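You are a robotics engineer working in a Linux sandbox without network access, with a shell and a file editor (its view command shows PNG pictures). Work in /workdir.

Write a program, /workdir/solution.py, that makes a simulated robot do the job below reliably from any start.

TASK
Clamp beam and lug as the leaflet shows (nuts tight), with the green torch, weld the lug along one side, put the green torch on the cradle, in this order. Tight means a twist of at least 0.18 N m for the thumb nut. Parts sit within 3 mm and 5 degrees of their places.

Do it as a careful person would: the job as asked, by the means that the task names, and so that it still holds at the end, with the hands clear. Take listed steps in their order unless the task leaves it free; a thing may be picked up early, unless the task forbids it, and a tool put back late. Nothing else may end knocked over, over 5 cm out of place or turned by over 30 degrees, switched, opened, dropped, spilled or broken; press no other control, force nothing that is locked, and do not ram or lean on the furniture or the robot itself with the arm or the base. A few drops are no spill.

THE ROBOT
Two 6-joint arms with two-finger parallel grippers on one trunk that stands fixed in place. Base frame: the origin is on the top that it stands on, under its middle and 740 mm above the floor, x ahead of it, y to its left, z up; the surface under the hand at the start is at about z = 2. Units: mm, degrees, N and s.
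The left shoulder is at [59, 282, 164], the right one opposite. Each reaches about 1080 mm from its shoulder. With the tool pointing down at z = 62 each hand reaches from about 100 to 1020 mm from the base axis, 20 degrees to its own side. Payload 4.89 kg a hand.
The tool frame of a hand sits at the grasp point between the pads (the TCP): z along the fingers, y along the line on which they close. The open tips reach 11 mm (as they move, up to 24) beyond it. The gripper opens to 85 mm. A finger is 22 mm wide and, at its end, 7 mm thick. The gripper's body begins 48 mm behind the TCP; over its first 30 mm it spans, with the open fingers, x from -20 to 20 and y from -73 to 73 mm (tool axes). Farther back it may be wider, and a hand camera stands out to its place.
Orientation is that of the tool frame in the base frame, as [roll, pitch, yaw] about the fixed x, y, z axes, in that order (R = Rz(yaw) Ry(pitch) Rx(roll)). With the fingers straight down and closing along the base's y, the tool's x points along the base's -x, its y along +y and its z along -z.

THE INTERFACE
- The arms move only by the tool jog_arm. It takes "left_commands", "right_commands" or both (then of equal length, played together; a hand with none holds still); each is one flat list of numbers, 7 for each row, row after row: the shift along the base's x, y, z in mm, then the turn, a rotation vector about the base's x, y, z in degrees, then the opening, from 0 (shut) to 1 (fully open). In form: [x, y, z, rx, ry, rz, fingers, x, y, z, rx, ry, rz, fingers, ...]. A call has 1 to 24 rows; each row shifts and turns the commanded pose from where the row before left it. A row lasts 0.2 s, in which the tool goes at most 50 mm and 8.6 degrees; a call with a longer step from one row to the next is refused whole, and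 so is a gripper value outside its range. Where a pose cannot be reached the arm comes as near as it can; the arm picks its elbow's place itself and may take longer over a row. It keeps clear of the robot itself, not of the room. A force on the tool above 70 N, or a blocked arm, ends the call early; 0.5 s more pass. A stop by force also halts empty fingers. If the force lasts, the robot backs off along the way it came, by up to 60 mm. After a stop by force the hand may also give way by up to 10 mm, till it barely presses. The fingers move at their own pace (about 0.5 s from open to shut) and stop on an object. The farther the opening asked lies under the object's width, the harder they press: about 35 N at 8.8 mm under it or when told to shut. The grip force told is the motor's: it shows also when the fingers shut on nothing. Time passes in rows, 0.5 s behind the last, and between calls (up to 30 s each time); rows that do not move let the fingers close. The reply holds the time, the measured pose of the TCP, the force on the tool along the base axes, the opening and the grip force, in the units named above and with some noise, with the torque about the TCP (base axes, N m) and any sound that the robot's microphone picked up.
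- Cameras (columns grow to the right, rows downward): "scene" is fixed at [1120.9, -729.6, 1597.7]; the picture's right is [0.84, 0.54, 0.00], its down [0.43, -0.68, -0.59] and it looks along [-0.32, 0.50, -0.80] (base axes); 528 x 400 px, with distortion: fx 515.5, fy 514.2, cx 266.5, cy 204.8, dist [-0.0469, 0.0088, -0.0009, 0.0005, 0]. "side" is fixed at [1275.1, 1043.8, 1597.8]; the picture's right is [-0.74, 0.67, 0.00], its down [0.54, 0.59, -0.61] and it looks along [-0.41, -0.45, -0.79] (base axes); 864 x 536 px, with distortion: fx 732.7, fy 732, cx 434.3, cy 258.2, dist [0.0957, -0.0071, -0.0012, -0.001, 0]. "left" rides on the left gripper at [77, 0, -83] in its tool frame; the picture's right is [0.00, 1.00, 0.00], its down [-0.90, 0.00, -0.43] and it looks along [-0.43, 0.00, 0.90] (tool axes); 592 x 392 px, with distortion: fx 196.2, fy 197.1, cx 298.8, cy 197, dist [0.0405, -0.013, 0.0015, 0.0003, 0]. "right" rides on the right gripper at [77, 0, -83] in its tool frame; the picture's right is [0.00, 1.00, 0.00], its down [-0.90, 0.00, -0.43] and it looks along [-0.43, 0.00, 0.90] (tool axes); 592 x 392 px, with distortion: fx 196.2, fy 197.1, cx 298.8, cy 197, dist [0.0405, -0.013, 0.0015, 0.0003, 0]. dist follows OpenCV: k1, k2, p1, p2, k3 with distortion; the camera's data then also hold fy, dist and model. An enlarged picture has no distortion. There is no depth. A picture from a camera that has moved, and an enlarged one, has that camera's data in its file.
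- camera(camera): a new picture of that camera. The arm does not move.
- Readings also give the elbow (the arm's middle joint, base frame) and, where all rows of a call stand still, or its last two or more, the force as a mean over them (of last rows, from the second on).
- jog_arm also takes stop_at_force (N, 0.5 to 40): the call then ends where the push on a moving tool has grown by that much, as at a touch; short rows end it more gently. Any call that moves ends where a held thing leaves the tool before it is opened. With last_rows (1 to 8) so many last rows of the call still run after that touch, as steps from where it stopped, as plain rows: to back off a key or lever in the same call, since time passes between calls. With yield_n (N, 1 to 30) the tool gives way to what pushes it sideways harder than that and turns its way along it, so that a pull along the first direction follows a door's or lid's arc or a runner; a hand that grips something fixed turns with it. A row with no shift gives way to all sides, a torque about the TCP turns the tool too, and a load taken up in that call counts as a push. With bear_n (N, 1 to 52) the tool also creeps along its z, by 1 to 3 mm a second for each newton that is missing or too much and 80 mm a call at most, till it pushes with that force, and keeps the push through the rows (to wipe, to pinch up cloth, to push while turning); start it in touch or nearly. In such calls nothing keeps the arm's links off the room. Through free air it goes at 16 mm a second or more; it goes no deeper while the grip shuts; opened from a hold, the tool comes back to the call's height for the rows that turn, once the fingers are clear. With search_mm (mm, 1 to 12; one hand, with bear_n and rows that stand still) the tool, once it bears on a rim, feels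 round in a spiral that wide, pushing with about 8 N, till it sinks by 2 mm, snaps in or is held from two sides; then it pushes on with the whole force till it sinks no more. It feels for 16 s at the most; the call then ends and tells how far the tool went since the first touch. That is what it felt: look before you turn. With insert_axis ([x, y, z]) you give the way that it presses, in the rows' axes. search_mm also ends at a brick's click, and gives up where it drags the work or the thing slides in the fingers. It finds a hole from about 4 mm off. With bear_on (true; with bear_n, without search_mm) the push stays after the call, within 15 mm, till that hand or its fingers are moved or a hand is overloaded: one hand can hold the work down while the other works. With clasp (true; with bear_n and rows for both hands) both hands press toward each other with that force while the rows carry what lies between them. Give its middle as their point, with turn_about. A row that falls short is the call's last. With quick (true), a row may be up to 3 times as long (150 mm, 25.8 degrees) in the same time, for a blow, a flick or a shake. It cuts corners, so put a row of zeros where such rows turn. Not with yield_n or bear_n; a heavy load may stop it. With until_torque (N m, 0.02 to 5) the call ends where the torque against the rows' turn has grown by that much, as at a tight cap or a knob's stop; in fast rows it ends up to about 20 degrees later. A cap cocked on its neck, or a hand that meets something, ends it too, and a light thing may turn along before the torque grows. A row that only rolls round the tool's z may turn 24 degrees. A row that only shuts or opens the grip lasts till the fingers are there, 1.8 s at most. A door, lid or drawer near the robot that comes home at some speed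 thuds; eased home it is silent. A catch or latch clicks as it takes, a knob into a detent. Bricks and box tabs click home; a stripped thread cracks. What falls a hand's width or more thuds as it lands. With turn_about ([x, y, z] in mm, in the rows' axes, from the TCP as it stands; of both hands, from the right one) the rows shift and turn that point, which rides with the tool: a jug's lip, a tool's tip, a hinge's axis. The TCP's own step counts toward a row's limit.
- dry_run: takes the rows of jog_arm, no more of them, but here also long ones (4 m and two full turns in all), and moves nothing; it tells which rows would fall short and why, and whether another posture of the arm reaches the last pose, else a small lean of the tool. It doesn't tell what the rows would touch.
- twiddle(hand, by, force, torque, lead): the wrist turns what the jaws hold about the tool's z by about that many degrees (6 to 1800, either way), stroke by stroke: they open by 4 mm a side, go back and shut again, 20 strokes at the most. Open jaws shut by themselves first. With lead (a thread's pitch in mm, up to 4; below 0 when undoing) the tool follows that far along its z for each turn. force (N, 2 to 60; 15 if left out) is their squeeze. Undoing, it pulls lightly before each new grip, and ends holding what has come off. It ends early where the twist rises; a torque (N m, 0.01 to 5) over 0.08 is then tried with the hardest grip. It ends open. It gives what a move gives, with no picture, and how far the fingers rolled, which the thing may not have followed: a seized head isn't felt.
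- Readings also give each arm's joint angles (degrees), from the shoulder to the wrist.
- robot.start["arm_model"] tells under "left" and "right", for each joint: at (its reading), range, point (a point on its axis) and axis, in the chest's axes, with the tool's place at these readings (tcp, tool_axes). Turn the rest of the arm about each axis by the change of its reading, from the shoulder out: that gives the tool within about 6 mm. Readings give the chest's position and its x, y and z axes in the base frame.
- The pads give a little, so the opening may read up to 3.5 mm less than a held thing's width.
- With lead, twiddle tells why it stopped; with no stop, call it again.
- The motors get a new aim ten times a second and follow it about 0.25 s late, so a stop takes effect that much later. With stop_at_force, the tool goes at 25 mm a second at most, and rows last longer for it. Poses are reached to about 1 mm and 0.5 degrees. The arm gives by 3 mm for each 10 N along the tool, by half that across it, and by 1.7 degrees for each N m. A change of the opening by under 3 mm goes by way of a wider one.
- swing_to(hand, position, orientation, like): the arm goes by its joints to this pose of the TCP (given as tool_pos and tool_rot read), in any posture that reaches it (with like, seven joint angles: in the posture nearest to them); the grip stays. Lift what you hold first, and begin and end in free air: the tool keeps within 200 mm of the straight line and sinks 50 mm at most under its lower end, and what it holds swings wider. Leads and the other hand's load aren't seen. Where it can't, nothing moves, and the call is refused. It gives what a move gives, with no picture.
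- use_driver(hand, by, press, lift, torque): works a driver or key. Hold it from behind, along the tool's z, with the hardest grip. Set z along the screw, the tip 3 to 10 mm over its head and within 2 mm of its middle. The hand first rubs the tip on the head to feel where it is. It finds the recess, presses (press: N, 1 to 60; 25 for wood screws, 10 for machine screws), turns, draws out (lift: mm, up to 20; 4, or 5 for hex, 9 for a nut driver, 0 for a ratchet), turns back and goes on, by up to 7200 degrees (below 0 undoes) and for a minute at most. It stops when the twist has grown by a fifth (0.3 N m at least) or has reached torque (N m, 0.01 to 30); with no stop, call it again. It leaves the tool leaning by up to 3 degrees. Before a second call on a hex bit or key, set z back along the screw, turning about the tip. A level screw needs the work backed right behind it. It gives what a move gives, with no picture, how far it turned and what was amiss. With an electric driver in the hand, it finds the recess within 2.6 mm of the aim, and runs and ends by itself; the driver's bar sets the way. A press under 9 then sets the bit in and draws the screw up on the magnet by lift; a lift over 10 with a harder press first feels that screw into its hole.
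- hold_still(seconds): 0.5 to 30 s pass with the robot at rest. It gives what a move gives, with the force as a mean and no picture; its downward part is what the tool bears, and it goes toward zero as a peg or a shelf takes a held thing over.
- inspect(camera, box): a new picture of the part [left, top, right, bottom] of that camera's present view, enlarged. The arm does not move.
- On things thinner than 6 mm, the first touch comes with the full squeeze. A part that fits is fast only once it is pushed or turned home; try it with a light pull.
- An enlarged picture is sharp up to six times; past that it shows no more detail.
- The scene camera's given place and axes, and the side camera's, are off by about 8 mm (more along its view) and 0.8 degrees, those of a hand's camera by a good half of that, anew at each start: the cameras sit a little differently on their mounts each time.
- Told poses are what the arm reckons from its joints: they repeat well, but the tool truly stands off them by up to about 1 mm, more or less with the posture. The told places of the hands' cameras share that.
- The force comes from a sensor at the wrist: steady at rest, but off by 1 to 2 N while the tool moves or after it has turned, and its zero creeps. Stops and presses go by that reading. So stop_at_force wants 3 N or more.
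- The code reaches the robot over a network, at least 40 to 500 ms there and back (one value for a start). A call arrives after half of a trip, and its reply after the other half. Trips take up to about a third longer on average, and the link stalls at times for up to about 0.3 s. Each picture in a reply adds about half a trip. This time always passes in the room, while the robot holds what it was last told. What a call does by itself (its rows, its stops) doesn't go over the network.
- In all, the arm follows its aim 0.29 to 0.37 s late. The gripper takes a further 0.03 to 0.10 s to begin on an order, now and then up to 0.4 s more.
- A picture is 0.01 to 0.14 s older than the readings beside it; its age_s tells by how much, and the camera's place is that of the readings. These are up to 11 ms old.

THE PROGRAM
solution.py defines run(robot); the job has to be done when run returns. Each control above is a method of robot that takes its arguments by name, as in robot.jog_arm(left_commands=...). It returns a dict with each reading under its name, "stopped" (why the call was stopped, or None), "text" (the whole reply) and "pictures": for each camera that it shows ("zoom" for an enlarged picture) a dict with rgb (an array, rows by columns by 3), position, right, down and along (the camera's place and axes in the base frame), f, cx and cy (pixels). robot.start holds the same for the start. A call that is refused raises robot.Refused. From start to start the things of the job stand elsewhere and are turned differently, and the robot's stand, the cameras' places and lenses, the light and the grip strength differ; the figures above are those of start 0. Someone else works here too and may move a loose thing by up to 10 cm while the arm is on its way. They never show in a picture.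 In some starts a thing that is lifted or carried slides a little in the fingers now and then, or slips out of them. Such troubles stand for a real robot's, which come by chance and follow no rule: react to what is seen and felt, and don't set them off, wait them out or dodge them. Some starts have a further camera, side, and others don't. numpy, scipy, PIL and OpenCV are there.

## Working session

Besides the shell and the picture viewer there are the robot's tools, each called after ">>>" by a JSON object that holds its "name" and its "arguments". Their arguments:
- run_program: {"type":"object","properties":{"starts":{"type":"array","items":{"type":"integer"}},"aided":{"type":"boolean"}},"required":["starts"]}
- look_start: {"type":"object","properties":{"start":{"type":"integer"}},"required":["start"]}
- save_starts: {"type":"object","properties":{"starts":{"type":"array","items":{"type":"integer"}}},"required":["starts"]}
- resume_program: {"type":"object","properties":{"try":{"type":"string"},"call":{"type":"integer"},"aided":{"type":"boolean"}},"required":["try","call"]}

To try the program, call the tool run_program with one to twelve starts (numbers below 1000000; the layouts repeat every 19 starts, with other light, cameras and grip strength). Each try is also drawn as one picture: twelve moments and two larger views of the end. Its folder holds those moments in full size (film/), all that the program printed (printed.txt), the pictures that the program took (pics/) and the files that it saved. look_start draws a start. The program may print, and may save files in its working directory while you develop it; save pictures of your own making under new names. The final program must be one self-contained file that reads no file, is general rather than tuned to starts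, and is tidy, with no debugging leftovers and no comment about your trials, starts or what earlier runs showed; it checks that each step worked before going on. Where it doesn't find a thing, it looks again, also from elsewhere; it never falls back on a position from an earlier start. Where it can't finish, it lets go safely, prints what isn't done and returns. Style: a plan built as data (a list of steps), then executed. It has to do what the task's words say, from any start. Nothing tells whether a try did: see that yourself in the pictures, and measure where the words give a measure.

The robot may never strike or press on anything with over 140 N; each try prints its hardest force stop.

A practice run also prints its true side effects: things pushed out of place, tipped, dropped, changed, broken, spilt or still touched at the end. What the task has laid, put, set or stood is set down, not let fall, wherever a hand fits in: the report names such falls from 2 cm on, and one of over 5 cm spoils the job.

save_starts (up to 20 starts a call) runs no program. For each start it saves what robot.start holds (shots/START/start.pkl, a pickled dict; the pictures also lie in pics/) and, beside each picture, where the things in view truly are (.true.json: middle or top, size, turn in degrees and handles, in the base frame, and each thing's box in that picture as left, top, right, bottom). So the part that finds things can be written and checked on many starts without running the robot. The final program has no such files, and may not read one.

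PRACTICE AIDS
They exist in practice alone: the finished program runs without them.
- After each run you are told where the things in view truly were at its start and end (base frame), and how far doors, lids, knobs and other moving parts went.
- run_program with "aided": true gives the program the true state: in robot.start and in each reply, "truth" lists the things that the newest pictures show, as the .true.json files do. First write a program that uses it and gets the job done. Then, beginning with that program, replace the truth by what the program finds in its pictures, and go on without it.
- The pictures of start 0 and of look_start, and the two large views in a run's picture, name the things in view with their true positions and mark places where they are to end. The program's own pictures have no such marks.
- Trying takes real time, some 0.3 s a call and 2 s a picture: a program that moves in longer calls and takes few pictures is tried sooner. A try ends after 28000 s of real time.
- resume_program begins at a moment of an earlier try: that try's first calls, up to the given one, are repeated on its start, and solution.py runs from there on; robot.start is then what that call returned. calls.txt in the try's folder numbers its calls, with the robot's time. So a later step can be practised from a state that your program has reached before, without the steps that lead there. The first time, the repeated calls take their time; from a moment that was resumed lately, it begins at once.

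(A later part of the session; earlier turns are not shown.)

```bash
cd /workdir && cat src/e_arm.py src/f_rig.py src/g_survey.py
```

```text
# ---------------------------------------------------------------- the arms

FULL_OPENING = 85
UPPER_ARM, FOREARM, WRIST, HAND = 425, 392, 100, 242
SHOULDER_ASIDE, ELBOW_ASIDE, WRIST_ASIDE = 138, 7, 134
REST_JOINTS = np.array([2, -34, 101, 77, 90, 2.0])
POINTING_DOWN = np.diag([-1.0, 1, -1])


def tip_reach(opening):
    """How far the finger tips stand out beyond the TCP."""
    return np.sqrt(57.15 ** 2 - (opening / 2 - 4.9) ** 2) - 32


def hand_balls(opening):
    """Balls (x, y, z, radius) in the tool frame that make up the hand; the last three are its camera."""
    pad, tip = opening / 2, tip_reach(opening)
    finger = [(x, pad + 3.7, tip - back, 3.7) for x in (-7.3, 0, 7.3) for back in (3.7, 11, 19, 27, 34)]
    finger += [(x, pad + y, tip - 1, 1) for x in (-10, 10) for y in (1, 6)]
    for x in (-5, 5):
        finger += [(x, pad + 7.5, tip - 17, 5), (x, pad + 10, tip - 27, 8), (x, pad + 14, tip - 39, 11),
                   (x, pad + 21, tip - 50, 11), (x, pad / 2 + 40, tip / 2 - 61, 11), (x, 50 + pad / 5, -66 - pad / 2, 12),
                   (2 * x, pad / 2 + 11, tip / 2 - 61, 10), (2 * x, 6, -58, 10)]
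    finger = np.array(finger)
    body = [(0, 12, -100, 38), (0, -12, -100, 38), (0, 0, -135, 42), (0, 0, -175, 42),
            (55, 0, -120, 22), (83, 9, -96, 28), (83, -9, -96, 28)]
    return np.vstack([finger, finger * [1, -1, 1, 1], body])


def chain(start, end, radius, count):
    shares = np.linspace(0, 1, count)[:, None]
    centres = start[:, None] + shares * (end - start)[:, None]
    return np.concatenate([centres, np.full((*centres.shape[:2], 1), radius)], axis=2)


def ball_gaps(a, b):
    """The narrowest gap between two sets of balls, for each posture."""
    between = np.linalg.norm(a[..., :, None, :3] - b[..., None, :, :3], axis=-1)
    return (between - a[..., :, None, 3] - b[..., None, :, 3]).min((-2, -1))


class Arm:
    """One arm's geometry and newest readings. The left arm is worked out as a mirrored right arm."""

    SHOULDER_BALLS, LINK_BALLS = 5, 35

    def __init__(self, side, start):
        model = start["arm_model"][side]
        self.side = side
        self.base = np.add(start["chest position"], model["point"][0])
        self.mirror = np.array([1, 1 if side == "right" else -1, 1])
        limits = np.delete(model["range"], 2, axis=0)
        self.low = np.maximum(limits[:, 0] + 4, [-55, -50, 22, 15, 28, -180])
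        self.high = np.minimum(limits[:, 1] - 4, [75, 80, 148, 190, 152, 180])
        self.held = self.grip = self.held_width = self.held_from = None
        self.way_out = []
        self.read(start)
        self.aim = self.pose
        self.asked_opening = min(self.opening, FULL_OPENING)

    def read(self, reply):
        def reading(name):
            return np.array(reply[f"{self.side}_{name}"], float)

        self.pose = pose(reading("tool_pos"), Rotation.from_euler("xyz", reading("tool_rot"), degrees=True).as_matrix())
        self.force, self.torque = reading("contact_force"), reading("wrist_torque")
        self.opening, self.squeeze = float(reading("opening")), float(reading("grasp_force"))
        self.joints = self.joints_for(self.pose)[0]

    def joints_for(self, frames):
        """Joint angles, elbow up, for tool poses; NaN where out of reach."""
        frames = np.reshape(frames, (-1, 4, 4))
        tool_x, tool_z = frames[:, :3, 0] * self.mirror, frames[:, :3, 2] * self.mirror
        wrist = (frames[:, :3, 3] - self.base) * self.mirror - HAND * tool_z
        with np.errstate(invalid="ignore"):
            swing = np.arctan2(wrist[:, 1], wrist[:, 0]) - np.arcsin(WRIST_ASIDE / np.hypot(*wrist[:, :2].T))
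            ahead = np.outer(np.cos(swing), X) + np.outer(np.sin(swing), Y)
            lean = np.arccos(np.clip(np.sum(tool_z * np.cross(Z, ahead), axis=1), -1, 1))
            pitch = np.arctan2(-np.sum(tool_z * ahead, axis=1), -tool_z[:, 2])
            out, up = np.sum(wrist * ahead, axis=1) - WRIST * np.cos(pitch), wrist[:, 2] + WRIST * np.sin(pitch)
            elbow = np.arccos((out ** 2 + up ** 2 - UPPER_ARM ** 2 - FOREARM ** 2) / (2 * UPPER_ARM * FOREARM))
        lift = np.arctan2(out, up) - np.arctan2(FOREARM * np.sin(elbow), UPPER_ARM + FOREARM * np.cos(elbow))
        back = np.outer(np.sin(pitch), Z) - np.cos(pitch)[:, None] * ahead
        roll = np.arctan2(np.sum(tool_x * np.cross(tool_z, back), axis=1), np.sum(tool_x * back, axis=1))
        return np.degrees(np.column_stack([swing, lift, elbow, lift + elbow - pitch, lean, roll]))

    def allows(self, joints):
        return np.all((joints >= self.low) & (joints <= self.high), axis=-1)

    def posture(self, joints):
        """Tool poses and the balls of the links, from the shoulder out, for rows of joint angles."""
        swing, lift, elbow, bend, lean, roll = np.radians(np.reshape(joints, (-1, 6))).T[..., None]
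        ahead = np.cos(swing) * X + np.sin(swing) * Y
        aside = np.cross(Z, ahead)
        upper = UPPER_ARM * (np.sin(lift) * ahead + np.cos(lift) * Z)
        fore = upper + FOREARM * (np.sin(lift + elbow) * ahead + np.cos(lift + elbow) * Z)
        pitch = lift + elbow - bend
        back = np.sin(pitch) * Z - np.cos(pitch) * ahead
        wrist = fore + WRIST_ASIDE * aside - WRIST * back
        tool_z = np.cos(lean) * aside - np.sin(lean) * (np.sin(pitch) * ahead + np.cos(pitch) * Z)
        tool_x = np.cos(roll) * back + np.sin(roll) * np.cross(tool_z, back)
        balls = np.concatenate([chain(100 * aside, 160 * aside, 61, 2),
                                chain(SHOULDER_ASIDE * aside, upper + SHOULDER_ASIDE * aside, 52, 12),
                                chain(upper + 20 * aside, upper + 140 * aside, 60, 3),
                                chain(upper + ELBOW_ASIDE * aside, fore + ELBOW_ASIDE * aside, 42, 10),
                                chain(fore - 15 * aside, fore + 90 * aside, 45, 3),
                                chain(wrist + 115 * back, wrist + 40 * back, 45, 3),
                                chain(wrist - 18 * tool_z, wrist + 25 * tool_z, 45, 2)], axis=1)
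        balls[..., :3] = balls[..., :3] * self.mirror + self.base
        frames = np.tile(np.eye(4), (len(balls), 1, 1))
        frames[:, :3, 3] = (wrist + HAND * tool_z) * self.mirror + self.base
        frames[:, :3, 0], frames[:, :3, 2] = tool_x * self.mirror, tool_z * self.mirror
        frames[:, :3, 1] = np.cross(frames[:, :3, 2], frames[:, :3, 0])
        return frames, balls

    def balls(self, joints=None, opening=None, held=None):
        """The links, the hand and a held thing (posed in the tool frame) as balls, for each row of joint angles."""
        frames, links = self.posture(self.joints if joints is None else joints)
        hand = hand_balls(self.opening if opening is None else opening)
        if held is not None:
            points = apply(held.pose, held.solid.points[::max(1, len(held.solid.points) // 150)])
            hand = np.vstack([hand, np.pad(points, ((0, 0), (0, 1)))])
        placed = np.tile(hand, (len(frames), 1, 1))
        placed[..., :3] = hand[:, :3] @ frames[:, :3, :3].transpose(0, 2, 1) + frames[:, None, :3, 3]
        return np.concatenate([links, placed], axis=1)


# ---------------------------------------------------------------- the robot, and what it knows of the bench

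ROW_SHIFT, ROW_TURN, ROW_SECONDS, ROWS_IN_CALL = 45, 7.5, 0.2, 24


def calls_along(frames, pace):
    """Cuts a way into calls that start and end gently. Each is a list of shifts and turns."""
    lengths = [max(gap(a, b) / np.array([ROW_SHIFT, ROW_TURN])) / pace + 1e-9 for a, b in zip(frames, frames[1:])]
    marks = np.cumsum([0, *lengths])
    calls = int(np.ceil(marks[-1] / (ROWS_IN_CALL - 2)))
    count = int(np.ceil(marks[-1] / calls)) + 2
    speeds = np.tile([min(k + 1, count - k, 3) for k in range(count)], calls)
    places = np.interp(np.cumsum([0, *speeds]) / speeds.sum() * marks[-1], marks, np.arange(len(marks)))
    before = np.minimum(places.astype(int), len(frames) - 2)
    stops = [blend(frames[k], frames[k + 1], place - k) for k, place in zip(before, places)]
    rows = [[*(b[:3, 3] - a[:3, 3]), *spin_of(b[:3, :3] @ a[:3, :3].T)] for a, b in zip(stops, stops[1:])]
    return [rows[k:k + count] for k in range(0, len(rows), count)]


def strides(a, b):
    """How far apart two postures are, in steps that move the arm by about a finger's width."""
    return np.max(np.abs(b - a) / [1, 1, 1.5, 3, 3, 6], axis=-1)


def filled_in(postures):
    legs = [np.linspace(a, b, int(strides(a, b)) + 2)[1:] for a, b in zip(postures, postures[1:])]
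    return np.vstack([postures[0], *legs])


def winding_way(start, goal, clear):
    """Grows clear branches from both ends till two of them meet, and cuts the corners that can be cut."""
    rng = np.random.default_rng(0)
    trees = [[start]], [[goal]]
    for k in range(1500):
        own, other = trees[k % 2], trees[1 - k % 2]
        target = start + rng.uniform(size=6) * (goal - start) + rng.normal(size=6) * [8, 15, 20, 25, 25, 20]
        branch = min(own, key=lambda postures: strides(postures[-1], target))
        tip = branch[-1] + (target - branch[-1]) * min(1, rng.choice([2, 5, 12, 30]) / strides(branch[-1], target))
        if clear([branch[-1], tip]):
            own.append([*branch, tip])
            meeting = min(other, key=lambda postures: strides(postures[-1], tip))
            if clear([tip, meeting[-1]]):
                ahead, way = (own[-1] + meeting[::-1])[::-1 if k % 2 else 1], [start]
                while len(ahead) > 1:
                    ahead = ahead[next((n for n in range(len(ahead) - 1, 1, -1) if clear([way[-1], ahead[n]])), 1):]
                    way.append(ahead[0])
                return way
    return None


class Rig:
    """Moves the arms round the known things, and takes pictures."""

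    def __init__(self, robot):
        self.robot = robot
        self.arms = {side: Arm(side, robot.start) for side in ("left", "right")}
        self.finders = {camera: View(camera, picture, []) for camera, picture in robot.start["pictures"].items()}
        self.eyes = {side: inverse(arm.pose) @ self.finders[side].told for side, arm in self.arms.items()}
        self.mounts = {camera: np.eye(4) for camera in self.finders}
        self.things = []
        self.fitted = []
        self.lost = []
        self.failures = []
        self.trail = None
        self.homes = {}

    def other(self, arm):
        return self.arms["left" if arm.side == "right" else "right"]

    def all_but(self, *things):
        return [thing for thing in self.things if thing not in things]

    def one(self, name):
        return next(thing for thing in self.things if thing.name == name)

    def call(self, control, **arguments):
        reply = getattr(self.robot, control)(**arguments)
        for arm in self.arms.values():
            arm.read(reply)
            if arm.held:
                arm.held.pose = arm.pose @ arm.grip
        return reply

    # ------------------------------------------------------------ pictures

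    def robot_balls(self):
        return np.vstack([arm.balls()[0] for arm in self.arms.values()])

    def finder(self, camera):
        """The camera's whole field as it stands now, without a new picture."""
        view = self.finders[camera]
        if camera in self.arms:
            view.told = self.arms[camera].pose @ self.eyes[camera]
        view.robot_balls = self.robot_balls()
        return view.mounted(self.mounts[camera])

    def look(self, camera, point=None, radius=0):
        """A picture of what lies within the radius of a point, or else of the field beside the fingers."""
        finder = self.finder(camera)
        middle, half = finder.size * [0.5, 0.34], finder.size * 0.34
        if point is not None:
            around = finder.project(point + radius * np.vstack([finder.pose[:3, 1], -finder.pose[:3, 1]]))[0]
            half = finder.size / 2 * np.clip(np.ptp(around[:, 1]) / finder.size[1], 1 / 6, 1)
            middle = np.clip(around.mean(0), half, finder.size - half)
        reply = self.robot.inspect(camera=camera, box=np.append(middle - half, middle + half).round(1).tolist())
        return View(camera, reply["pictures"]["zoom"], finder.robot_balls).mounted(self.mounts[camera])

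    def views_of(self, thing, margin=20):
        """Close pictures of a thing from each camera that has it in sight."""
        others = self.all_but(thing)
        points = apply(thing.pose, thing.solid.points)
        return [self.look(camera, thing.middle, thing.solid.radius + margin) for camera in self.finders
                if self.finder(camera).shows(points, others).mean() > 0.3]

    # ------------------------------------------------------------ room

    def room(self, arm, joints, opening=None, held=None, things=None, other_joints=None):
        """The least room round an arm's links, round its hand and round a held thing, for each posture."""
        balls, others = arm.balls(joints, opening, held), self.other(arm).balls(other_joints)
        hand_end = Arm.LINK_BALLS + len(hand_balls(0))
        room = room_around(balls, things or self.all_but(arm.held))
        outermost = np.flatnonzero((others[0, :, 3] > 10) | (others[0, :, 3] < 2))
        to_other = ball_gaps(balls[:, [*outermost, *range(hand_end, balls.shape[1], 12)]], others[:, outermost])
        to_itself = ball_gaps(balls[:, hand_end - 3:hand_end], balls[:, :Arm.LINK_BALLS - 5])
        links = np.min([room[:, Arm.SHOULDER_BALLS:Arm.LINK_BALLS].min(1), to_other - 20, to_itself + 10], axis=0)
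        return np.array([links, room[:, Arm.LINK_BALLS:hand_end].min(1), room[:, hand_end:].min(1, initial=40)])

    def way_to(self, arm, goal, wanted_room):
        """Postures that lead from where the arm stands to the goal posture, clear of everything known."""
        held = arm.held.at(arm.grip) if arm.held else None
        ends = np.array([arm.joints, goal])
        room_at_ends = self.room(arm, ends, held=held) - 1
        lowest, highest = np.minimum(ends.min(0), arm.low) - 0.5, np.maximum(ends.max(0), arm.high) + 0.5
        lowest[0] = min(*ends[:, 0], 0) - 0.5

        def clear(postures):
            if not np.all((postures >= lowest) & (postures <= highest)):
                return False
            way = filled_in(postures)
            rising = room_at_ends[:, None] + wanted_room / 30 * strides(way[:, None], ends)
            needed = np.minimum(rising.min(2), wanted_room)
            return all(np.all(self.room(arm, way[::n], held=held) >= needed[:, ::n]) for n in (-7, 1))

        frames = arm.posture(ends)[0]
        detours = [[]]
        for height in frames[:, 2, 3].max() + np.array([0, 40, 80, 130, 200, 280]):
            raised = arm.joints_for([shifted(frame, (height - frame[2, 3]) * Z) for frame in frames])
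            detours += [raised[:1], raised[1:], raised]
        ways = ([ends[0], *detour, goal] for detour in detours)
        return next(filter(clear, ways), None) or winding_way(*ends, clear)

    # ------------------------------------------------------------ moves

    def jog(self, rows, **options):
        """Plays shifts and turns, given for each arm that is to move, and keeps track of the commanded poses."""
        commands = {f"{arm.side}_commands": [round(float(value), 4) for row in own
                                             for value in (*row, arm.asked_opening / FULL_OPENING)]
                    for arm, own in rows.items()}
        reply = self.call("jog_arm", **commands, **options)
        for arm, own in rows.items():
            for row in own:
                arm.aim = pose(arm.aim[:3, 3] + row[:3], spin(row[3:]) @ arm.aim[:3, :3])
            astray = reply["stopped"] or max(gap(arm.aim, arm.pose)) > 4
            arm.aim = blend(arm.aim, arm.pose, 1 if astray else 0.15)
        return reply

    def follow(self, arm, frames, pace=1.0, **options):
        """Moves the tool through the poses. Tells why it was stopped, if it was."""
        if arm.held:
            self.trail = np.array([arm.held.at(frame @ arm.grip).middle for frame in [arm.aim, *frames]])
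        for rows in calls_along([arm.aim, *frames], pace):
            stopped = self.jog({arm: rows}, **options)["stopped"]
            self.check_hold(arm)
            if stopped:
                return stopped
        return None

    def check_hold(self, arm):
        if arm.held and arm.opening < arm.held_width - 3:
            self.trail = self.trail[:np.linalg.norm(self.trail - arm.held.middle, axis=1).argmin() + 1]
            name, arm.held = arm.held.name, None
            raise Trouble(f"the {name} slipped out of the fingers")

    def move(self, arm, goal, pace=0.5):
        """Goes straight to a pose, with nothing expected in the way."""
        stopped = self.follow(arm, [goal], pace)
        if stopped or gap(arm.pose, goal)[0] > 6:
            raise Trouble(f"the {arm.side} arm did not arrive ({stopped})")

    def feel_to(self, arm, goal, force, speed):
        """Creeps to a pose, in mm a second, or till the tool meets something. Gives how far short it stopped."""
        way = unit(goal[:3, 3] - arm.pose[:3, 3])
        self.follow(arm, [goal], speed * ROW_SECONDS / ROW_SHIFT, stop_at_force=force)
        return (goal[:3, 3] - arm.pose[:3, 3]) @ way

    def set_fingers(self, arm, opening):
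        arm.asked_opening = min(opening, FULL_OPENING)
        self.jog({arm: np.zeros((1, 6))})

    def travel(self, arm, goal):
        """Goes through free air to a posture."""
        if not arm.allows(goal):
            raise Trouble(f"a place is out of the {arm.side} arm's reach")
        for wanted_room, pace in ((22, 0.7 if arm.held else 1), (8, 0.3)):
            way = self.way_to(arm, goal, wanted_room)
            if way:
                break
        else:
            raise Trouble(f"no clear way for the {arm.side} arm")
        frames = arm.posture(filled_in(way))[0]
        stopped = self.follow(arm, frames[1:], pace)
        if stopped or gap(arm.pose, frames[-1])[0] > 8:
            raise Trouble(f"the {arm.side} arm did not arrive ({stopped})")

    def park(self, arm):
        if np.abs(arm.joints - REST_JOINTS).max() > 3:
            self.travel(arm, REST_JOINTS)


# ---------------------------------------------------------------- looking the bench over

SURE, PLAUSIBLE = 0.58, 0.45
HAND_MOUNT_PLAY = np.array([5, 5, 6, 0.6, 0.6, 0.6])
FIXED_MOUNT_PLAY = np.array([8, 8, 18, 0.9, 0.9, 0.9])
VIEW_PLAY = (0.3, 0.3, 0.3, 0.04, 0.04, 0.04)
PARTS = ("beam", "shoe", "shoe", "strap", "strap", "nut", "nut", "lug", "torch")


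def station(position, yaw, lean=(0, 0, 0)):
    return pose(position, spin(lean) @ spin(yaw * Z) @ POINTING_DOWN)


STATIONS = {"left": [station((540, 380, 290), -90, (18, 0, 0)), station((530, 320, 290), 80, (18, 0, 0)),
                     station((590, 270, 290), 160, (0, 8, 0))],
            "right": [station((540, -150, 300), -90), station((550, -130, 300), 90, (-5, 0, 0)),
                      station((500, 130, 290), 90, (20, 0, 0)), station((590, 70, 290), 150, (12, 8, 0))]}


def by_edges(levels, period, colour=None, rest=np.eye(4)):
    return lambda rig, views, thing: standing_guesses(views, thing.solid, levels, period, colour, rest)


def by_paint(colour):
    def guesses(rig, views, thing):
        others = rig.all_but(thing, *rig.lost)
        blobs = [blob for blob in colour_blobs(views, colour, others)[:3] if len(blob) > 100]
        for blob in blobs:
            yield from tumbled_guesses(views, thing.solid, colour, blob, others)
    return guesses


def by_falling(rig, views, thing):
    return fallen_guesses(views, thing.solid, rig.trail, rig.all_but(thing, *rig.lost)) if thing in rig.lost else []


def by_host(host, offset):
    return lambda rig, views, thing: [rig.one(host).pose @ turn_by(yaw) @ offset for yaw in (0, 180)]


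SEARCHES = {
    "leaflet": (LEAFLET, [by_edges([0, 265], 360)]),
    "card": (CARD, [by_edges([0, 169], 360)]),
    "welder": (WELDER, [by_edges([16, 278], 180, "red")]),
    "board": (BOARD, [by_edges([14, 28], 360)]),
    "holder": (HOLDER, [by_edges([8, 26], 180)]),
    "cradle": (CRADLE, [by_edges([4], 180)]),
    "beam": (BEAM, [by_edges([80], 180), by_edges([46], 180, rest=resting(BEAM, Y)), by_falling]),
    "shoe": (SHOE, [by_paint("blue"), by_falling]),
    "strap": (STRAP, [by_paint("yellow"), by_falling]),
    "nut": (NUT, [by_edges([floor + NUT_HEIGHT], 1, "brass", pose(floor * Z)) for floor in (0, PLATE_TOP, 14)]
            + [by_edges([13], 1, "brass", resting(NUT, Z)), by_falling]),
    "lug": (LUG, [by_host("holder", LUG_IN_HOLDER), by_edges([6], 360, rest=resting(LUG, Y)), by_falling]),
    "torch": (TORCH, [by_host("cradle", TORCH_IN_CRADLE), by_falling]),
}


def find(rig, views, thing):
    """Searches the pictures for a thing, and notes it among the known things if it is there."""
    guesses = (guess for search in SEARCHES[thing.name][1] for guess in search(rig, views, thing))
    if thing.pose is not None:
        guesses = itertools.chain([thing.pose], guesses)
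    play = FREE if thing.name in PARTS else STANDING
    score, found = best_fit(views, thing, guesses, play, rig.all_but(thing, *rig.lost), SURE)
    if score > PLAUSIBLE:
        thing.pose = found
        rig.things = [*rig.all_but(thing), thing]
        rig.lost = [other for other in rig.lost if other is not thing]
    return score > PLAUSIBLE


def bench_views(rig):
    """The bench, half by half, from the fixed cameras."""
    return [rig.look(camera, np.array([450, y, 70]), 350)
            for camera in rig.finders if camera not in rig.arms for y in (-90, 380)]


def tour(rig, offset=(0, 0, 0)):
    """Pictures of the bench from all cameras, those on the hands at several stations."""
    for side in ("right", "left"):
        rig.arms[side].asked_opening = FULL_OPENING
        rig.park(rig.arms[side])
    views = [rig.look("left"), rig.look("right"), *bench_views(rig)]
    for side, stations in STATIONS.items():
        arm = rig.arms[side]
        for frame in stations:
            rig.travel(arm, arm.joints_for(shifted(frame, offset * arm.mirror))[0])
            views.append(rig.look(side))
        rig.park(arm)
    return views


def find_all(rig, views, things):
    """Finds the things, if need be with further pictures from elsewhere."""
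    for offset in (None, (0, 0, 0), (40, 40, 30), (-50, 10, 20)):
        if offset and things:
            views = views[-8:] + tour(rig, offset)
        things = [thing for thing in things if not find(rig, views, thing)]
    if things:
        raise Trouble(f"the {things[0].name} is nowhere to be seen")


def calibrate(rig, views, landmarks, share):
    """Works out how the cameras sit on their mounts, from things that stand level on the bench."""
    plays = {camera: share * (HAND_MOUNT_PLAY if camera in rig.arms else FIXED_MOUNT_PLAY) for camera in rig.mounts}
    corrections = fit(views, dict.fromkeys(landmarks, STANDING), others=rig.things, reaches=(6, 5, 4, 3, 2, 1.5, 1, 1),
                      view_play=VIEW_PLAY, mount_plays=plays)
    rig.mounts = {camera: mount @ corrections[camera] for camera, mount in rig.mounts.items()}
    for view in views:
        view.mounted(rig.mounts[view.camera])


def survey(rig):
    """Finds the plate, tunes the cameras on it, and then finds everything else."""
    rig.things = []
    views = tour(rig)
    plate = Thing("plate", PLATE, standing_guesses(views[:1], PLATE, [PLATE_TOP], 180)[0])
    calibrate(rig, views, [plate], 1)
    holes_apart = [plate.pose @ pose([x, y, 0]) for x in range(-100, 101, 50) for y in (-50, 0, 50)]
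    plate.pose = max(holes_apart, key=lambda frame: support(views, plate.at(frame))[0])
    if support(views, plate)[0] < SURE:
        rig.mounts = dict.fromkeys(rig.mounts, np.eye(4))
        raise Trouble("the plate is nowhere to be seen")
    rig.things.append(plate)
    for name in ("leaflet", "card", "board"):
        find(rig, views, Thing(name, SEARCHES[name][0], None))
    calibrate(rig, views, [thing for thing in rig.things if thing.name in ("plate", "board")], 0.3)
    find(rig, views, Thing("welder", WELDER, None))
    find_all(rig, views, [Thing(name, SEARCHES[name][0], None) for name in ("holder", "cradle")])
    find_all(rig, views, [Thing(name, SEARCHES[name][0], None) for name in PARTS])
    rig.homes = {thing.name: thing.pose for thing in rig.things}
```

```bash
cd /workdir && cat src/h_grasps.py src/i_handling.py
```

```text
# ---------------------------------------------------------------- choosing arm, grasp and place

APPROACH = pose(-70 * Z)
ALL_ROUND = range(-180, 180, 15)
STOP_COST, FAILURE_COST, MOST_LEAN, STOP_ROOM = 4, 2.5, 93, 10


@dataclass
class Grasp:
    """The tool's pose in the thing's frame. Only a precise grasp is good for fitting the thing into its seat."""
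    pose: np.ndarray
    width: float
    cost: float
    precise: bool


@dataclass
class Place:
    """Where a thing lies or may be put. lead_in is how far it goes down into what holds it there."""
    pose: np.ndarray
    lead_in: float = 0
    is_seat: bool = False


@dataclass
class Kind:
    """How a part is handled.

    Its seat, and the stops where it is put down for a change of grip, are given in the plate's frame.
    turns are those that leave it the same.
    """
    grasps: list
    seat: Place
    stops: list
    turns: tuple = (np.eye(4),)


def grasps_at(point, closing, width, depth, leans, cost=0.0, precise=False, pointing=-Z):
    """Grasps with the tips so deep past a point, leaning about the closing line, with the camera on either side."""
    grasps = []
    for lean, side in itertools.product(leans, (closing, -closing)):
        along = spin(lean * closing) @ pointing
        axes = np.column_stack([np.cross(side, along), side, along])
        grasps.append(Grasp(pose(point + (depth - tip_reach(width)) * along, axes), width, cost, precise))
    return grasps


def either_way(*leans):
    return sorted({sign * lean for lean in leans for sign in (1, -1)})


def stops_at(spots, solid, downs, yaws=range(0, 360, 45)):
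    return [Place(pose(spot) @ turn_by(yaw) @ rest)
            for rest in [resting(solid, down) for down in downs] for spot in spots for yaw in yaws]


BEAM_TOP = PLATE_TOP + POST_TOP
ON_PLATE = [(x, 0, PLATE_TOP) for x in (-100, 0, 100)]
BESIDE_PLATE = [(x, y, 0) for x in (-170, -85, 0, 85, 170) for y in (-170, 170)]
OUTER_HOLES = [(x, y, PLATE_TOP) for x in (-150, 0, 150) for y in (-75, 75)]
KINDS = {
    "shoe": Kind(
        grasps_at((-18, 0, 66), Y, 30, 16, either_way(0, 15, 30), 0, True)
        + grasps_at((-13, 0, 62), Y, 30, 14, (35, 45, 55), 0.1, True)
        + grasps_at((-18, 0, 62), Y, 30, 14, (-45, -60), 0.1, True)
        + grasps_at((-18.4, 0, 68), X, 34.8, 16, either_way(0, 20), 0.3, True)
        + grasps_at((-18.4, 0, 66), X, 34.8, 8, either_way(35, 45, 55), 0.5, True)
        + grasps_at((-13, 0, 56), Y, 30, 12, (70, 90, 105), 0.2)
        + grasps_at((-16, 0, 74), Y, 30, 10, ALL_ROUND, 0.6)
        + grasps_at((-18.4, 0, 55), X, 34.8, 7, ALL_ROUND, 0.6)
        + grasps_at((-18.4, 0, 74), X, 34.8, 1, ALL_ROUND, 1.2)
        + grasps_at((12, 0, 16), Y, 68, 10, ALL_ROUND, 0.5)
        + grasps_at((14, 0, 5), Z, 10, 8, either_way(0, 18), 0.6, pointing=-X)
        + [grasp for side in (1, -1) for grasp in
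           grasps_at((19, 29 * side, 15), Z, 30, 4, side * np.arange(20, 130, 15), 1, pointing=-X)
           + grasps_at((-24, 27 * side, 5), Z, 10, 6, side * np.arange(60, 170, 15), 1, pointing=-X)],
        Place(pose([-100, 0, PLATE_TOP]), PIN_LENGTH),
        stops_at(ON_PLATE + BESIDE_PLATE, SHOE, (-X, (9, 0, 4), (-1.3, 9.6, 2.3), (-1.3, -9.6, 2.3)))),
    "beam": Kind(
        grasps_at((0, 0, 77), Y, 46, 25, (0, 15, 30), 0, True)
        + grasps_at((0, 0, 77), Y, 46, 16, (40, 50), 0.5, True)
        + grasps_at((25, 0, 77), Y, 46, 20, either_way(0, 20, 40), 2)
        + grasps_at((0, 0, 40), Z, 80, 5, (0, 15, 30), 0.5, pointing=-Y)
        + grasps_at((0, 0, 40), Z, 80, -5, (40, 50), 0.5, pointing=-Y)
        + grasps_at((0, 13, 77.5), Z, 5, 8, (0,), 3, pointing=-Y)
        + grasps_at((0, 13, 77.5), Z, 5, 4, (30,), 3, pointing=-Y),
        Place(pose((PLATE_TOP + SHOE_FLOOR) * Z), 80),
        stops_at(BESIDE_PLATE + ON_PLATE[1:2], BEAM, (-Z, Y, X), range(0, 180, 30)),
        tuple(pose(40 * Z, spin(180 * axis)) @ pose(-40 * Z) for axis in (0 * X, X, Y, Z))),
    "strap": Kind(
        grasps_at((0, 0, 3), Y, 41, 9, (0,), 0, True)
        + grasps_at((0, 0, 3), Y, 41, 7, either_way(10), 0.1, True)
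        + grasps_at((0, 0, 3), Y, 41, 5, either_way(25), 0.8, True)
        + grasps_at((72, 0, 38), Y, 22, 14, either_way(0, 20, 40), 0.5)
        + grasps_at((74, 0, 41), Y, 22, 4, ALL_ROUND, 0.9)
        + grasps_at((0, 0, -1), Y, 41, 5, ALL_ROUND, 1.2)
        + grasps_at((38, 0, 4), Y, 31, 6, ALL_ROUND, 0.9)
        + [grasp for side in (1, -1) for grasp in
           grasps_at((79.5, -7 * side, 41), X, 37, 7, side * np.arange(30, 160, 15), 1)
           + grasps_at((67, -4 * side, 21), X, 12, 7, (90 * side,), 1)
           + grasps_at((38, 6 * side, 4), Z, 8, 10, side * np.arange(-130, -40, 20), 0.5, pointing=X)],
        Place(pose([STUD_X - 100, 0, BEAM_TOP]), STUD_TOP - POST_TOP),
        stops_at(BESIDE_PLATE, STRAP, ((1.7, 0, -10), (0.8, 10, 0.6), (0.8, -10, 0.6), (-4.6, 0, 8.9)))),
    "nut": Kind(
        grasps_at((0, 0, 10.5), Y, 29, 6, (0,), 0, True)[:1]
        + grasps_at((0, 0, 12), Y, 29, 3, (15, 25, 35), 0.5)
        + grasps_at((0, 0, 14), Y, 29, 6.5, (45,), 0.5)
        + grasps_at((0, 0, 10.5), Y, 29, 5, (70, 90, 110, 180), 0.5)
        + grasps_at((0, 0, 3), Y, 29, 6.5, (135, 155), 0.5),
        Place(pose([STUD_X - 100, 0, PLATE_TOP + STUD_TOP])),
        stops_at(BESIDE_PLATE, NUT, (-Z, Z), (0,)) + stops_at(OUTER_HOLES, NUT, (X,)),
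        tuple(turn_by(yaw) for yaw in range(0, 360, 20))),
    "lug": Kind(
        grasps_at((0, 0, 68), Y, 6, 16, either_way(0, 15, 30, 42), 0, True)
        + grasps_at((0, 0, 26), X, 64, -8.6, (45,), 1)
        + grasps_at((0, 0, 34), X, 64, -4.4, (60,), 1)
        + grasps_at((0, 0, 38), X, 64, 1.7, (90,), 1)
        + grasps_at((0, 0, 42), X, 64, -4.4, (120,), 1)
        + grasps_at((20, 0, 50), Y, 6, 6, ALL_ROUND, 1)
        + grasps_at((18, 0, 14), Y, 6, 6, ALL_ROUND, 1),
        Place(pose(BEAM_TOP * Z), FORK_TOP),
        stops_at(BESIDE_PLATE, LUG, (Y,)),
        (np.eye(4), turn_by(180))),
    "torch": Kind(
        grasps_at((-88, 0, 0), Y, 30.2, 14, (-29,), 0, True)[1:]
        + grasps_at((-75, 0, 0), Y, 30.2, 10, either_way(0, 20, 40), 0.5, True)
        + grasps_at((-75, 0, 0), Z, 32.2, 6, ALL_ROUND, 1, True, Y),
        Place(TORCH_IN_CRADLE, 20),
        []),
}


@dataclass
class Stance:
    """A hand at a thing, where the thing is or where it is to go."""
    cost: float
    place: Place = None
    opening: float = 0
    lift: np.ndarray = None


@dataclass
class Transfer:
    arm: Arm
    thing: Thing
    grasp: Grasp
    take: Stance
    leave: Stance
    cost: float


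def crowding(room, least, ample):
    """A cost that grows from nothing where there is ample room to no end where there is too little."""
    return np.inf if room < least else 3 * (max(ample - room, 0) / (ample - least)) ** 2


def lean_cost(tools):
    lean = np.degrees(np.arccos(np.clip(-tools[..., 2, 2], -1, 1)))
    return np.where(lean > MOST_LEAN, np.inf, (lean / 45) ** 2 + np.maximum(lean - 60, 0) / 6)


def shoulder_push(rig, arm, joints):
    """How far the shoulder would shove a sign in these postures."""
    return -room_around(arm.posture(joints)[1][:, :Arm.SHOULDER_BALLS], rig.things, 0).min()


def way_cost(rig, arm, thing, frames, opening, held=None):
    """What it costs to take the hand, open so far or with the thing in it, through these poses."""
    joints = arm.joints_for(frames)
    if not arm.allows(joints).all() or np.ptp(joints[:, 5]) > 90:
        return np.inf
    links, hand, load = rig.room(arm, joints, opening, held, rig.all_but(thing), REST_JOINTS)
    return (crowding(links.min(), 2, 22) + crowding(hand.min(), 1, 7) + crowding(load[1:].min(), -3, 2)
            + 0.3 * (joints[0, 5] / 170) ** 2 + shoulder_push(rig, arm, joints) / 30)


def fits_round(solid, grasp, opening):
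    """Whether the hand, open so far, gets into a grasp without touching the thing itself."""
    balls = hand_balls(opening)
    return all(np.all(solid.distance(apply(grasp.pose, balls[:, :3] - back * Z)) > balls[:, 3] + 1.5)
               for back in (0, 10, 22, 36))


def best_stance(rig, arm, thing, place, grasp):
    held = thing.at(inverse(grasp.pose))
    openings = [opening for opening in np.minimum(grasp.width + np.array([18, 10]), FULL_OPENING)
                if fits_round(thing.solid, grasp, opening)]
    best = Stance(np.inf)
    for turn in KINDS[thing.name].turns:
        tool = place.pose @ turn @ grasp.pose
        if lean_cost(tool) >= best.cost or not openings:
            continue
        way_in = [tool, blend(tool, tool @ APPROACH, 0.3), tool @ APPROACH]
        going_in = [way_cost(rig, arm, thing, way_in, opening) + 0.3 * k for k, opening in enumerate(openings)]
        if min(going_in) >= best.cost:
            continue
        lifts = [(place.lead_in + 40) * Z]
        if place.pose is thing.pose:
            lifts.append(10 * Z - 50 * unit(tool[:3, 2] * [1, 1, 0.2]))
        going_out = [way_cost(rig, arm, thing, [shifted(tool, share * lift) for share in (0, 0.3, 0.6, 1)],
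                              grasp.width, held) + 3 * k for k, lift in enumerate(lifts)]
        failures = sum(arm is other and np.all(np.less(gap(tool, failed), (15, 20))) for other, failed in rig.failures)
        cost = lean_cost(tool) + max(min(going_in), min(going_out)) + FAILURE_COST * failures
        if cost < best.cost:
            best = Stance(cost, replace(place, pose=place.pose @ turn), openings[np.argmin(going_in)],
                          lifts[np.argmin(going_out)])
    return best


def least_costs(arm, kind, places):
    """What a stance costs at the least, for each place and grasp."""
    frames = np.array([place.pose for place in places])[:, None] @ np.array(kind.turns)
    costs = []
    for grasp in kind.grasps:
        tools, balls = frames @ grasp.pose, hand_balls(grasp.width)
        above_bench = (tools[..., 2, :3] @ balls[:, :3].T - balls[:, 3]).min(2) + tools[..., 2, 3] > 1
        in_reach = arm.allows(arm.joints_for(tools)).reshape(above_bench.shape)
        costs.append(np.where(above_bench & in_reach, lean_cost(tools), np.inf).min(1))
    return np.transpose(costs)


def free_seats(rig, name):
    seat = KINDS[name].seat
    if name == "torch":
        return [Place(rig.homes[name], seat.lead_in, True)]
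    frames = [rig.one("plate").pose @ turn_by(yaw) @ seat.pose for yaw in (0, 180)]
    return [Place(frame, seat.lead_in, True) for frame in frames
            if not any(thing.name == name and gap(thing.pose, frame)[0] < 30 for thing in rig.fitted)]


def free_stops(rig, thing):
    plate = rig.one("plate")
    points = np.pad(thing.solid.points[::4], ((0, 0), (0, 1)), constant_values=1)
    stops = []
    for stop in KINDS[thing.name].stops:
        balls = points @ (plate.pose @ stop.pose).T - [0, 0, 0, 1]
        if room_around(balls, rig.all_but(thing, plate), floor=-np.inf).min() > STOP_ROOM \
                and room_around(balls + [0, 0, 2 * STOP_ROOM, 0], [plate]).min() > STOP_ROOM:
            stops.append(Place(plate.pose @ stop.pose))
    if thing.name == "lug":
        stops.append(Place(rig.one("holder").pose @ LUG_IN_HOLDER, 18))
    return stops


def first_transfer(rig, thing):
    """The first leg of the cheapest route to a seat, by way of up to three stops.

    Stances are worked out in full only as they come up on the route that looks best.
    """
    kind = KINDS[thing.name]
    seats = free_seats(rig, thing.name)
    at_seat = any(np.linalg.norm(thing.at(seat.pose).middle - thing.middle) < 60 for seat in seats)
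    places = [Place(thing.pose, kind.seat.lead_in if at_seat else 15), *seats, *free_stops(rig, thing)]
    is_seat = np.array([place.is_seat for place in places])
    holds = list(itertools.product(rig.arms.values(), kind.grasps))
    costs = np.hstack([least_costs(arm, kind, places) for arm in rig.arms.values()])
    costs += [grasp.cost / 2 + 0.3 for _, grasp in holds]
    costs[np.ix_(is_seat, [not grasp.precise for _, grasp in holds])] = np.inf
    stances = {}
    while True:
        onward = np.where(is_seat, 0, np.inf)
        for _ in range(4):
            arrivals = costs[1:] + onward[1:, None]
            legs = costs + arrivals.min(0)
            onward = np.where(is_seat, 0, STOP_COST + legs.min(1))
        if onward[0] == np.inf:
            return None
        route, at = [], 0
        while not is_seat[at]:
            hold = legs[at].argmin()
            route += [(at, hold), (1 + arrivals[:, hold].argmin(), hold)]
            at = route[-1][0]
        rough = [key for key in route if key not in stances]
        if not rough:
            arm, grasp = holds[route[0][1]]
            return Transfer(arm, thing, grasp, stances[route[0]], stances[route[1]], onward[0] - STOP_COST)
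        for at, hold in rough:
            arm, grasp = holds[hold]
            stances[at, hold] = best_stance(rig, arm, thing, places[at], grasp)
            costs[at, hold] = stances[at, hold].cost + grasp.cost / 2


def choose_transfer(rig, name):
    """The best move for one of the loose parts of this name."""
    options = [first_transfer(rig, thing) for thing in rig.all_but(*rig.fitted) if thing.name == name]
    if not any(options):
        raise Trouble(f"no hand can take the {name} as it lies")
    return min(filter(None, options), key=lambda option: option.cost)


# ---------------------------------------------------------------- taking things and putting them down

FIXTURES = ("plate", "board", "holder", "cradle")
SIGNS = ("card", "leaflet")
CLEAR = 0.68
CLOSE_PLAY = (3, 3, 3, 2, 2, 2)
CLOSE_VIEW_PLAY = (0.7, 0.7, 0.7, 0.08, 0.08, 0.08)
HOVER, OVERTRAVEL = 8, 2.5


def measure(rig, thing, guesses=()):
    """Fits a thing to close pictures, among the things that stand fast. Tells whether the pictures bear it out."""
    rig.call("hold_still", seconds=0.5)
    views, others = rig.views_of(thing), rig.all_but(thing)
    landmarks = [other for other in others if other.name in FIXTURES or other in rig.fitted]
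    freedom = np.array([1, 1, 1, 0, 0, 0] if thing.name == "nut" else [1] * 6) + 1e-4
    best, found = PLAUSIBLE, None
    for retry in (False, True):
        seen = thing.at(best_fit(views, thing, [thing.pose, *guesses], freedom * FREE, others, CLEAR)[1] if retry else thing.pose)
        for view in views:
            view.mounted(rig.mounts[view.camera])
        fit(views, {seen: freedom * CLOSE_PLAY}, landmarks, others, (2.5, 2, 1.5, 1, 0.7), CLOSE_VIEW_PLAY)
        score = support(views, seen, others)[0]
        if score > best:
            best, found = score + 0.05, seen.pose
        if score > CLEAR:
            break
    if found is not None:
        thing.pose = found
    return found is not None


def measure_grip(rig, arm):
    """Finds out how the held thing sits in the fingers. Gives by how many mm or degrees that has changed."""
    pad = pose((tip_reach(arm.opening) - 12) * Z)
    slides = [arm.pose @ pad @ pose(rotation=spin(angle * Y)) @ inverse(pad) @ arm.grip
              for angle in (7, -7, 15, -15, 25, -25, 38, -38)]
    thing, before = arm.held, arm.grip
    seen = measure(rig, thing, slides)
    rig.check_hold(arm)
    if not seen:
        raise Trouble(f"the {thing.name} cannot be made out in the fingers")
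    arm.grip = inverse(arm.pose) @ thing.pose
    return max(gap(before, arm.grip))


def check_bench(rig):
    """Makes sure that the loose things are where they were, and finds those that are not."""
    for arm in rig.arms.values():
        rig.park(arm)
    views = [rig.look("left"), rig.look("right"), *bench_views(rig)]
    moved = []
    for thing in rig.all_but(*rig.fitted):
        score, count = support(views, thing, rig.things, 1.5)
        if thing.name in SIGNS and score < SURE:
            find(rig, views, thing)
        if thing.name in PARTS and (thing in rig.lost or count > 40 and score < 0.3):
            moved.append(thing)
    rig.lost = moved
    find_all(rig, views, moved)


def take(rig, arm, thing, grasp, stance):
    rig.park(rig.other(arm))
    rig.set_fingers(arm, stance.opening)
    thing.pose = stance.place.pose
    rig.failures.append((arm, thing.pose @ grasp.pose))
    rig.travel(arm, arm.joints_for(thing.pose @ grasp.pose @ APPROACH)[0])
    rig.lost.append(thing)
    rig.trail = thing.middle[None]
    upside_down = [thing.pose @ pose(21 * Z, spin(180 * X))] if thing.name == "nut" else []
    if not measure(rig, thing, upside_down) or max(gap(thing.pose, stance.place.pose)) > 8:
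        rig.failures.pop()
        raise Trouble(f"the {thing.name} is not where it was")

    tool = thing.pose @ grasp.pose
    rig.move(arm, tool @ APPROACH)
    arm.way_out = [arm.pose]
    if rig.feel_to(arm, tool, 8, 20) > 2.5:
        raise Trouble(f"the fingers met something on their way to the {thing.name}")
    rig.set_fingers(arm, 0)
    if not -4.5 < arm.opening - grasp.width < 2.5 or arm.opening < 1.5:
        raise Trouble(f"the fingers missed the {thing.name}")

    rig.failures.pop()
    arm.held, arm.grip, arm.held_width = thing, inverse(grasp.pose), arm.opening
    arm.held_from, arm.way_out = replace(stance, place=replace(stance.place, pose=thing.pose)), []
    rig.move(arm, shifted(arm.pose, stance.lift), 0.15)
    measure_grip(rig, arm)


def line_up(rig, arm, place):
    """Brings the held thing to a pose, looking and correcting."""
    for tolerance in (0.5, 0.6, 0.8, 1, 1.5):
        rig.move(arm, place @ inverse(arm.grip), 0.2)
        if measure_grip(rig, arm) < tolerance:
            return
    raise Trouble(f"the {arm.held.name} does not keep its place in the fingers")


def lower(rig, arm, place):
    """Carries the held thing over a place, and lets it down till it is felt to rest there."""
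    hover = shifted(place.pose, (place.lead_in + HOVER) * Z)
    rig.travel(arm, arm.joints_for(shifted(hover, 25 * Z) @ inverse(arm.grip))[0])
    measure_grip(rig, arm)
    for aside in (0 * X, 0 * X, X, -X, Y, -Y):
        line_up(rig, arm, shifted(hover, aside))
        goal = shifted(place.pose, aside) @ inverse(arm.grip)
        rig.move(arm, shifted(goal, (place.lead_in + 5) * Z))
        if rig.feel_to(arm, shifted(goal, -OVERTRAVEL * Z), 8, 8) < OVERTRAVEL + (2 if place.is_seat else 6):
            return
        rig.move(arm, shifted(goal, (place.lead_in + HOVER) * Z), 0.1)
        measure_grip(rig, arm)
    raise Trouble(f"the {arm.held.name} does not go down into its place")


def let_go(rig, arm, opening):
    arm.held, arm.way_out = None, [arm.pose @ APPROACH]
    rig.set_fingers(arm, opening)
    withdraw(rig, arm)


def withdraw(rig, arm):
    if arm.way_out:
        rig.follow(arm, arm.way_out, 0.25)
        arm.way_out = []


def screw_on(rig, arm):
    """Runs the nut down from the top of its stud, and tightens it."""
    arm.held, arm.way_out = None, [arm.pose @ APPROACH]
    for _ in range(4):
        reply = rig.call("twiddle", hand=arm.side, by=1800, force=15, torque=0.3, lead=THREAD_PITCH)
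        arm.aim, arm.asked_opening = arm.pose, arm.opening
        if "rose to the torque" in reply["text"]:
            return
    raise Trouble("the nut does not get tight")


def put(rig, arm, stance):
    thing, place = arm.held, stance.place.pose
    try:
        lower(rig, arm, stance.place)
    except Trouble:
        if arm.held:
            rig.failures.append((arm, place @ inverse(arm.grip)))
        raise
    if thing.name == "nut" and stance.place.is_seat:
        screw_on(rig, arm)
        place = thing.pose = shifted(place, (POST_TOP + STRAP_THICKNESS - STUD_TOP) * Z)
    let_go(rig, arm, stance.opening)
    if not measure(rig, thing):
        raise Trouble(f"the {thing.name} is not where it was put")
    rig.lost.remove(thing)
    distance, angle = gap(thing.pose, place)
    if stance.place.is_seat and (distance > 2.2 or angle > 3.5):
        raise Trouble(f"the {thing.name} sits {distance:.1f} mm and {angle:.1f} degrees off its place")


def fit_part(rig, name):
    """Brings a loose part to its seat, if need be by way of stops where the grip is changed."""
    for _ in range(5):
        check_bench(rig)
        transfer = choose_transfer(rig, name)
        take(rig, transfer.arm, transfer.thing, transfer.grasp, transfer.take)
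        put(rig, transfer.arm, transfer.leave)
        if transfer.leave.place.is_seat:
            if name == "shoe":
                transfer.thing.pose = transfer.leave.place.pose
            rig.fitted.append(transfer.thing)
            return
    raise Trouble(f"the {name} does not come to lie so that it can be fitted")
```

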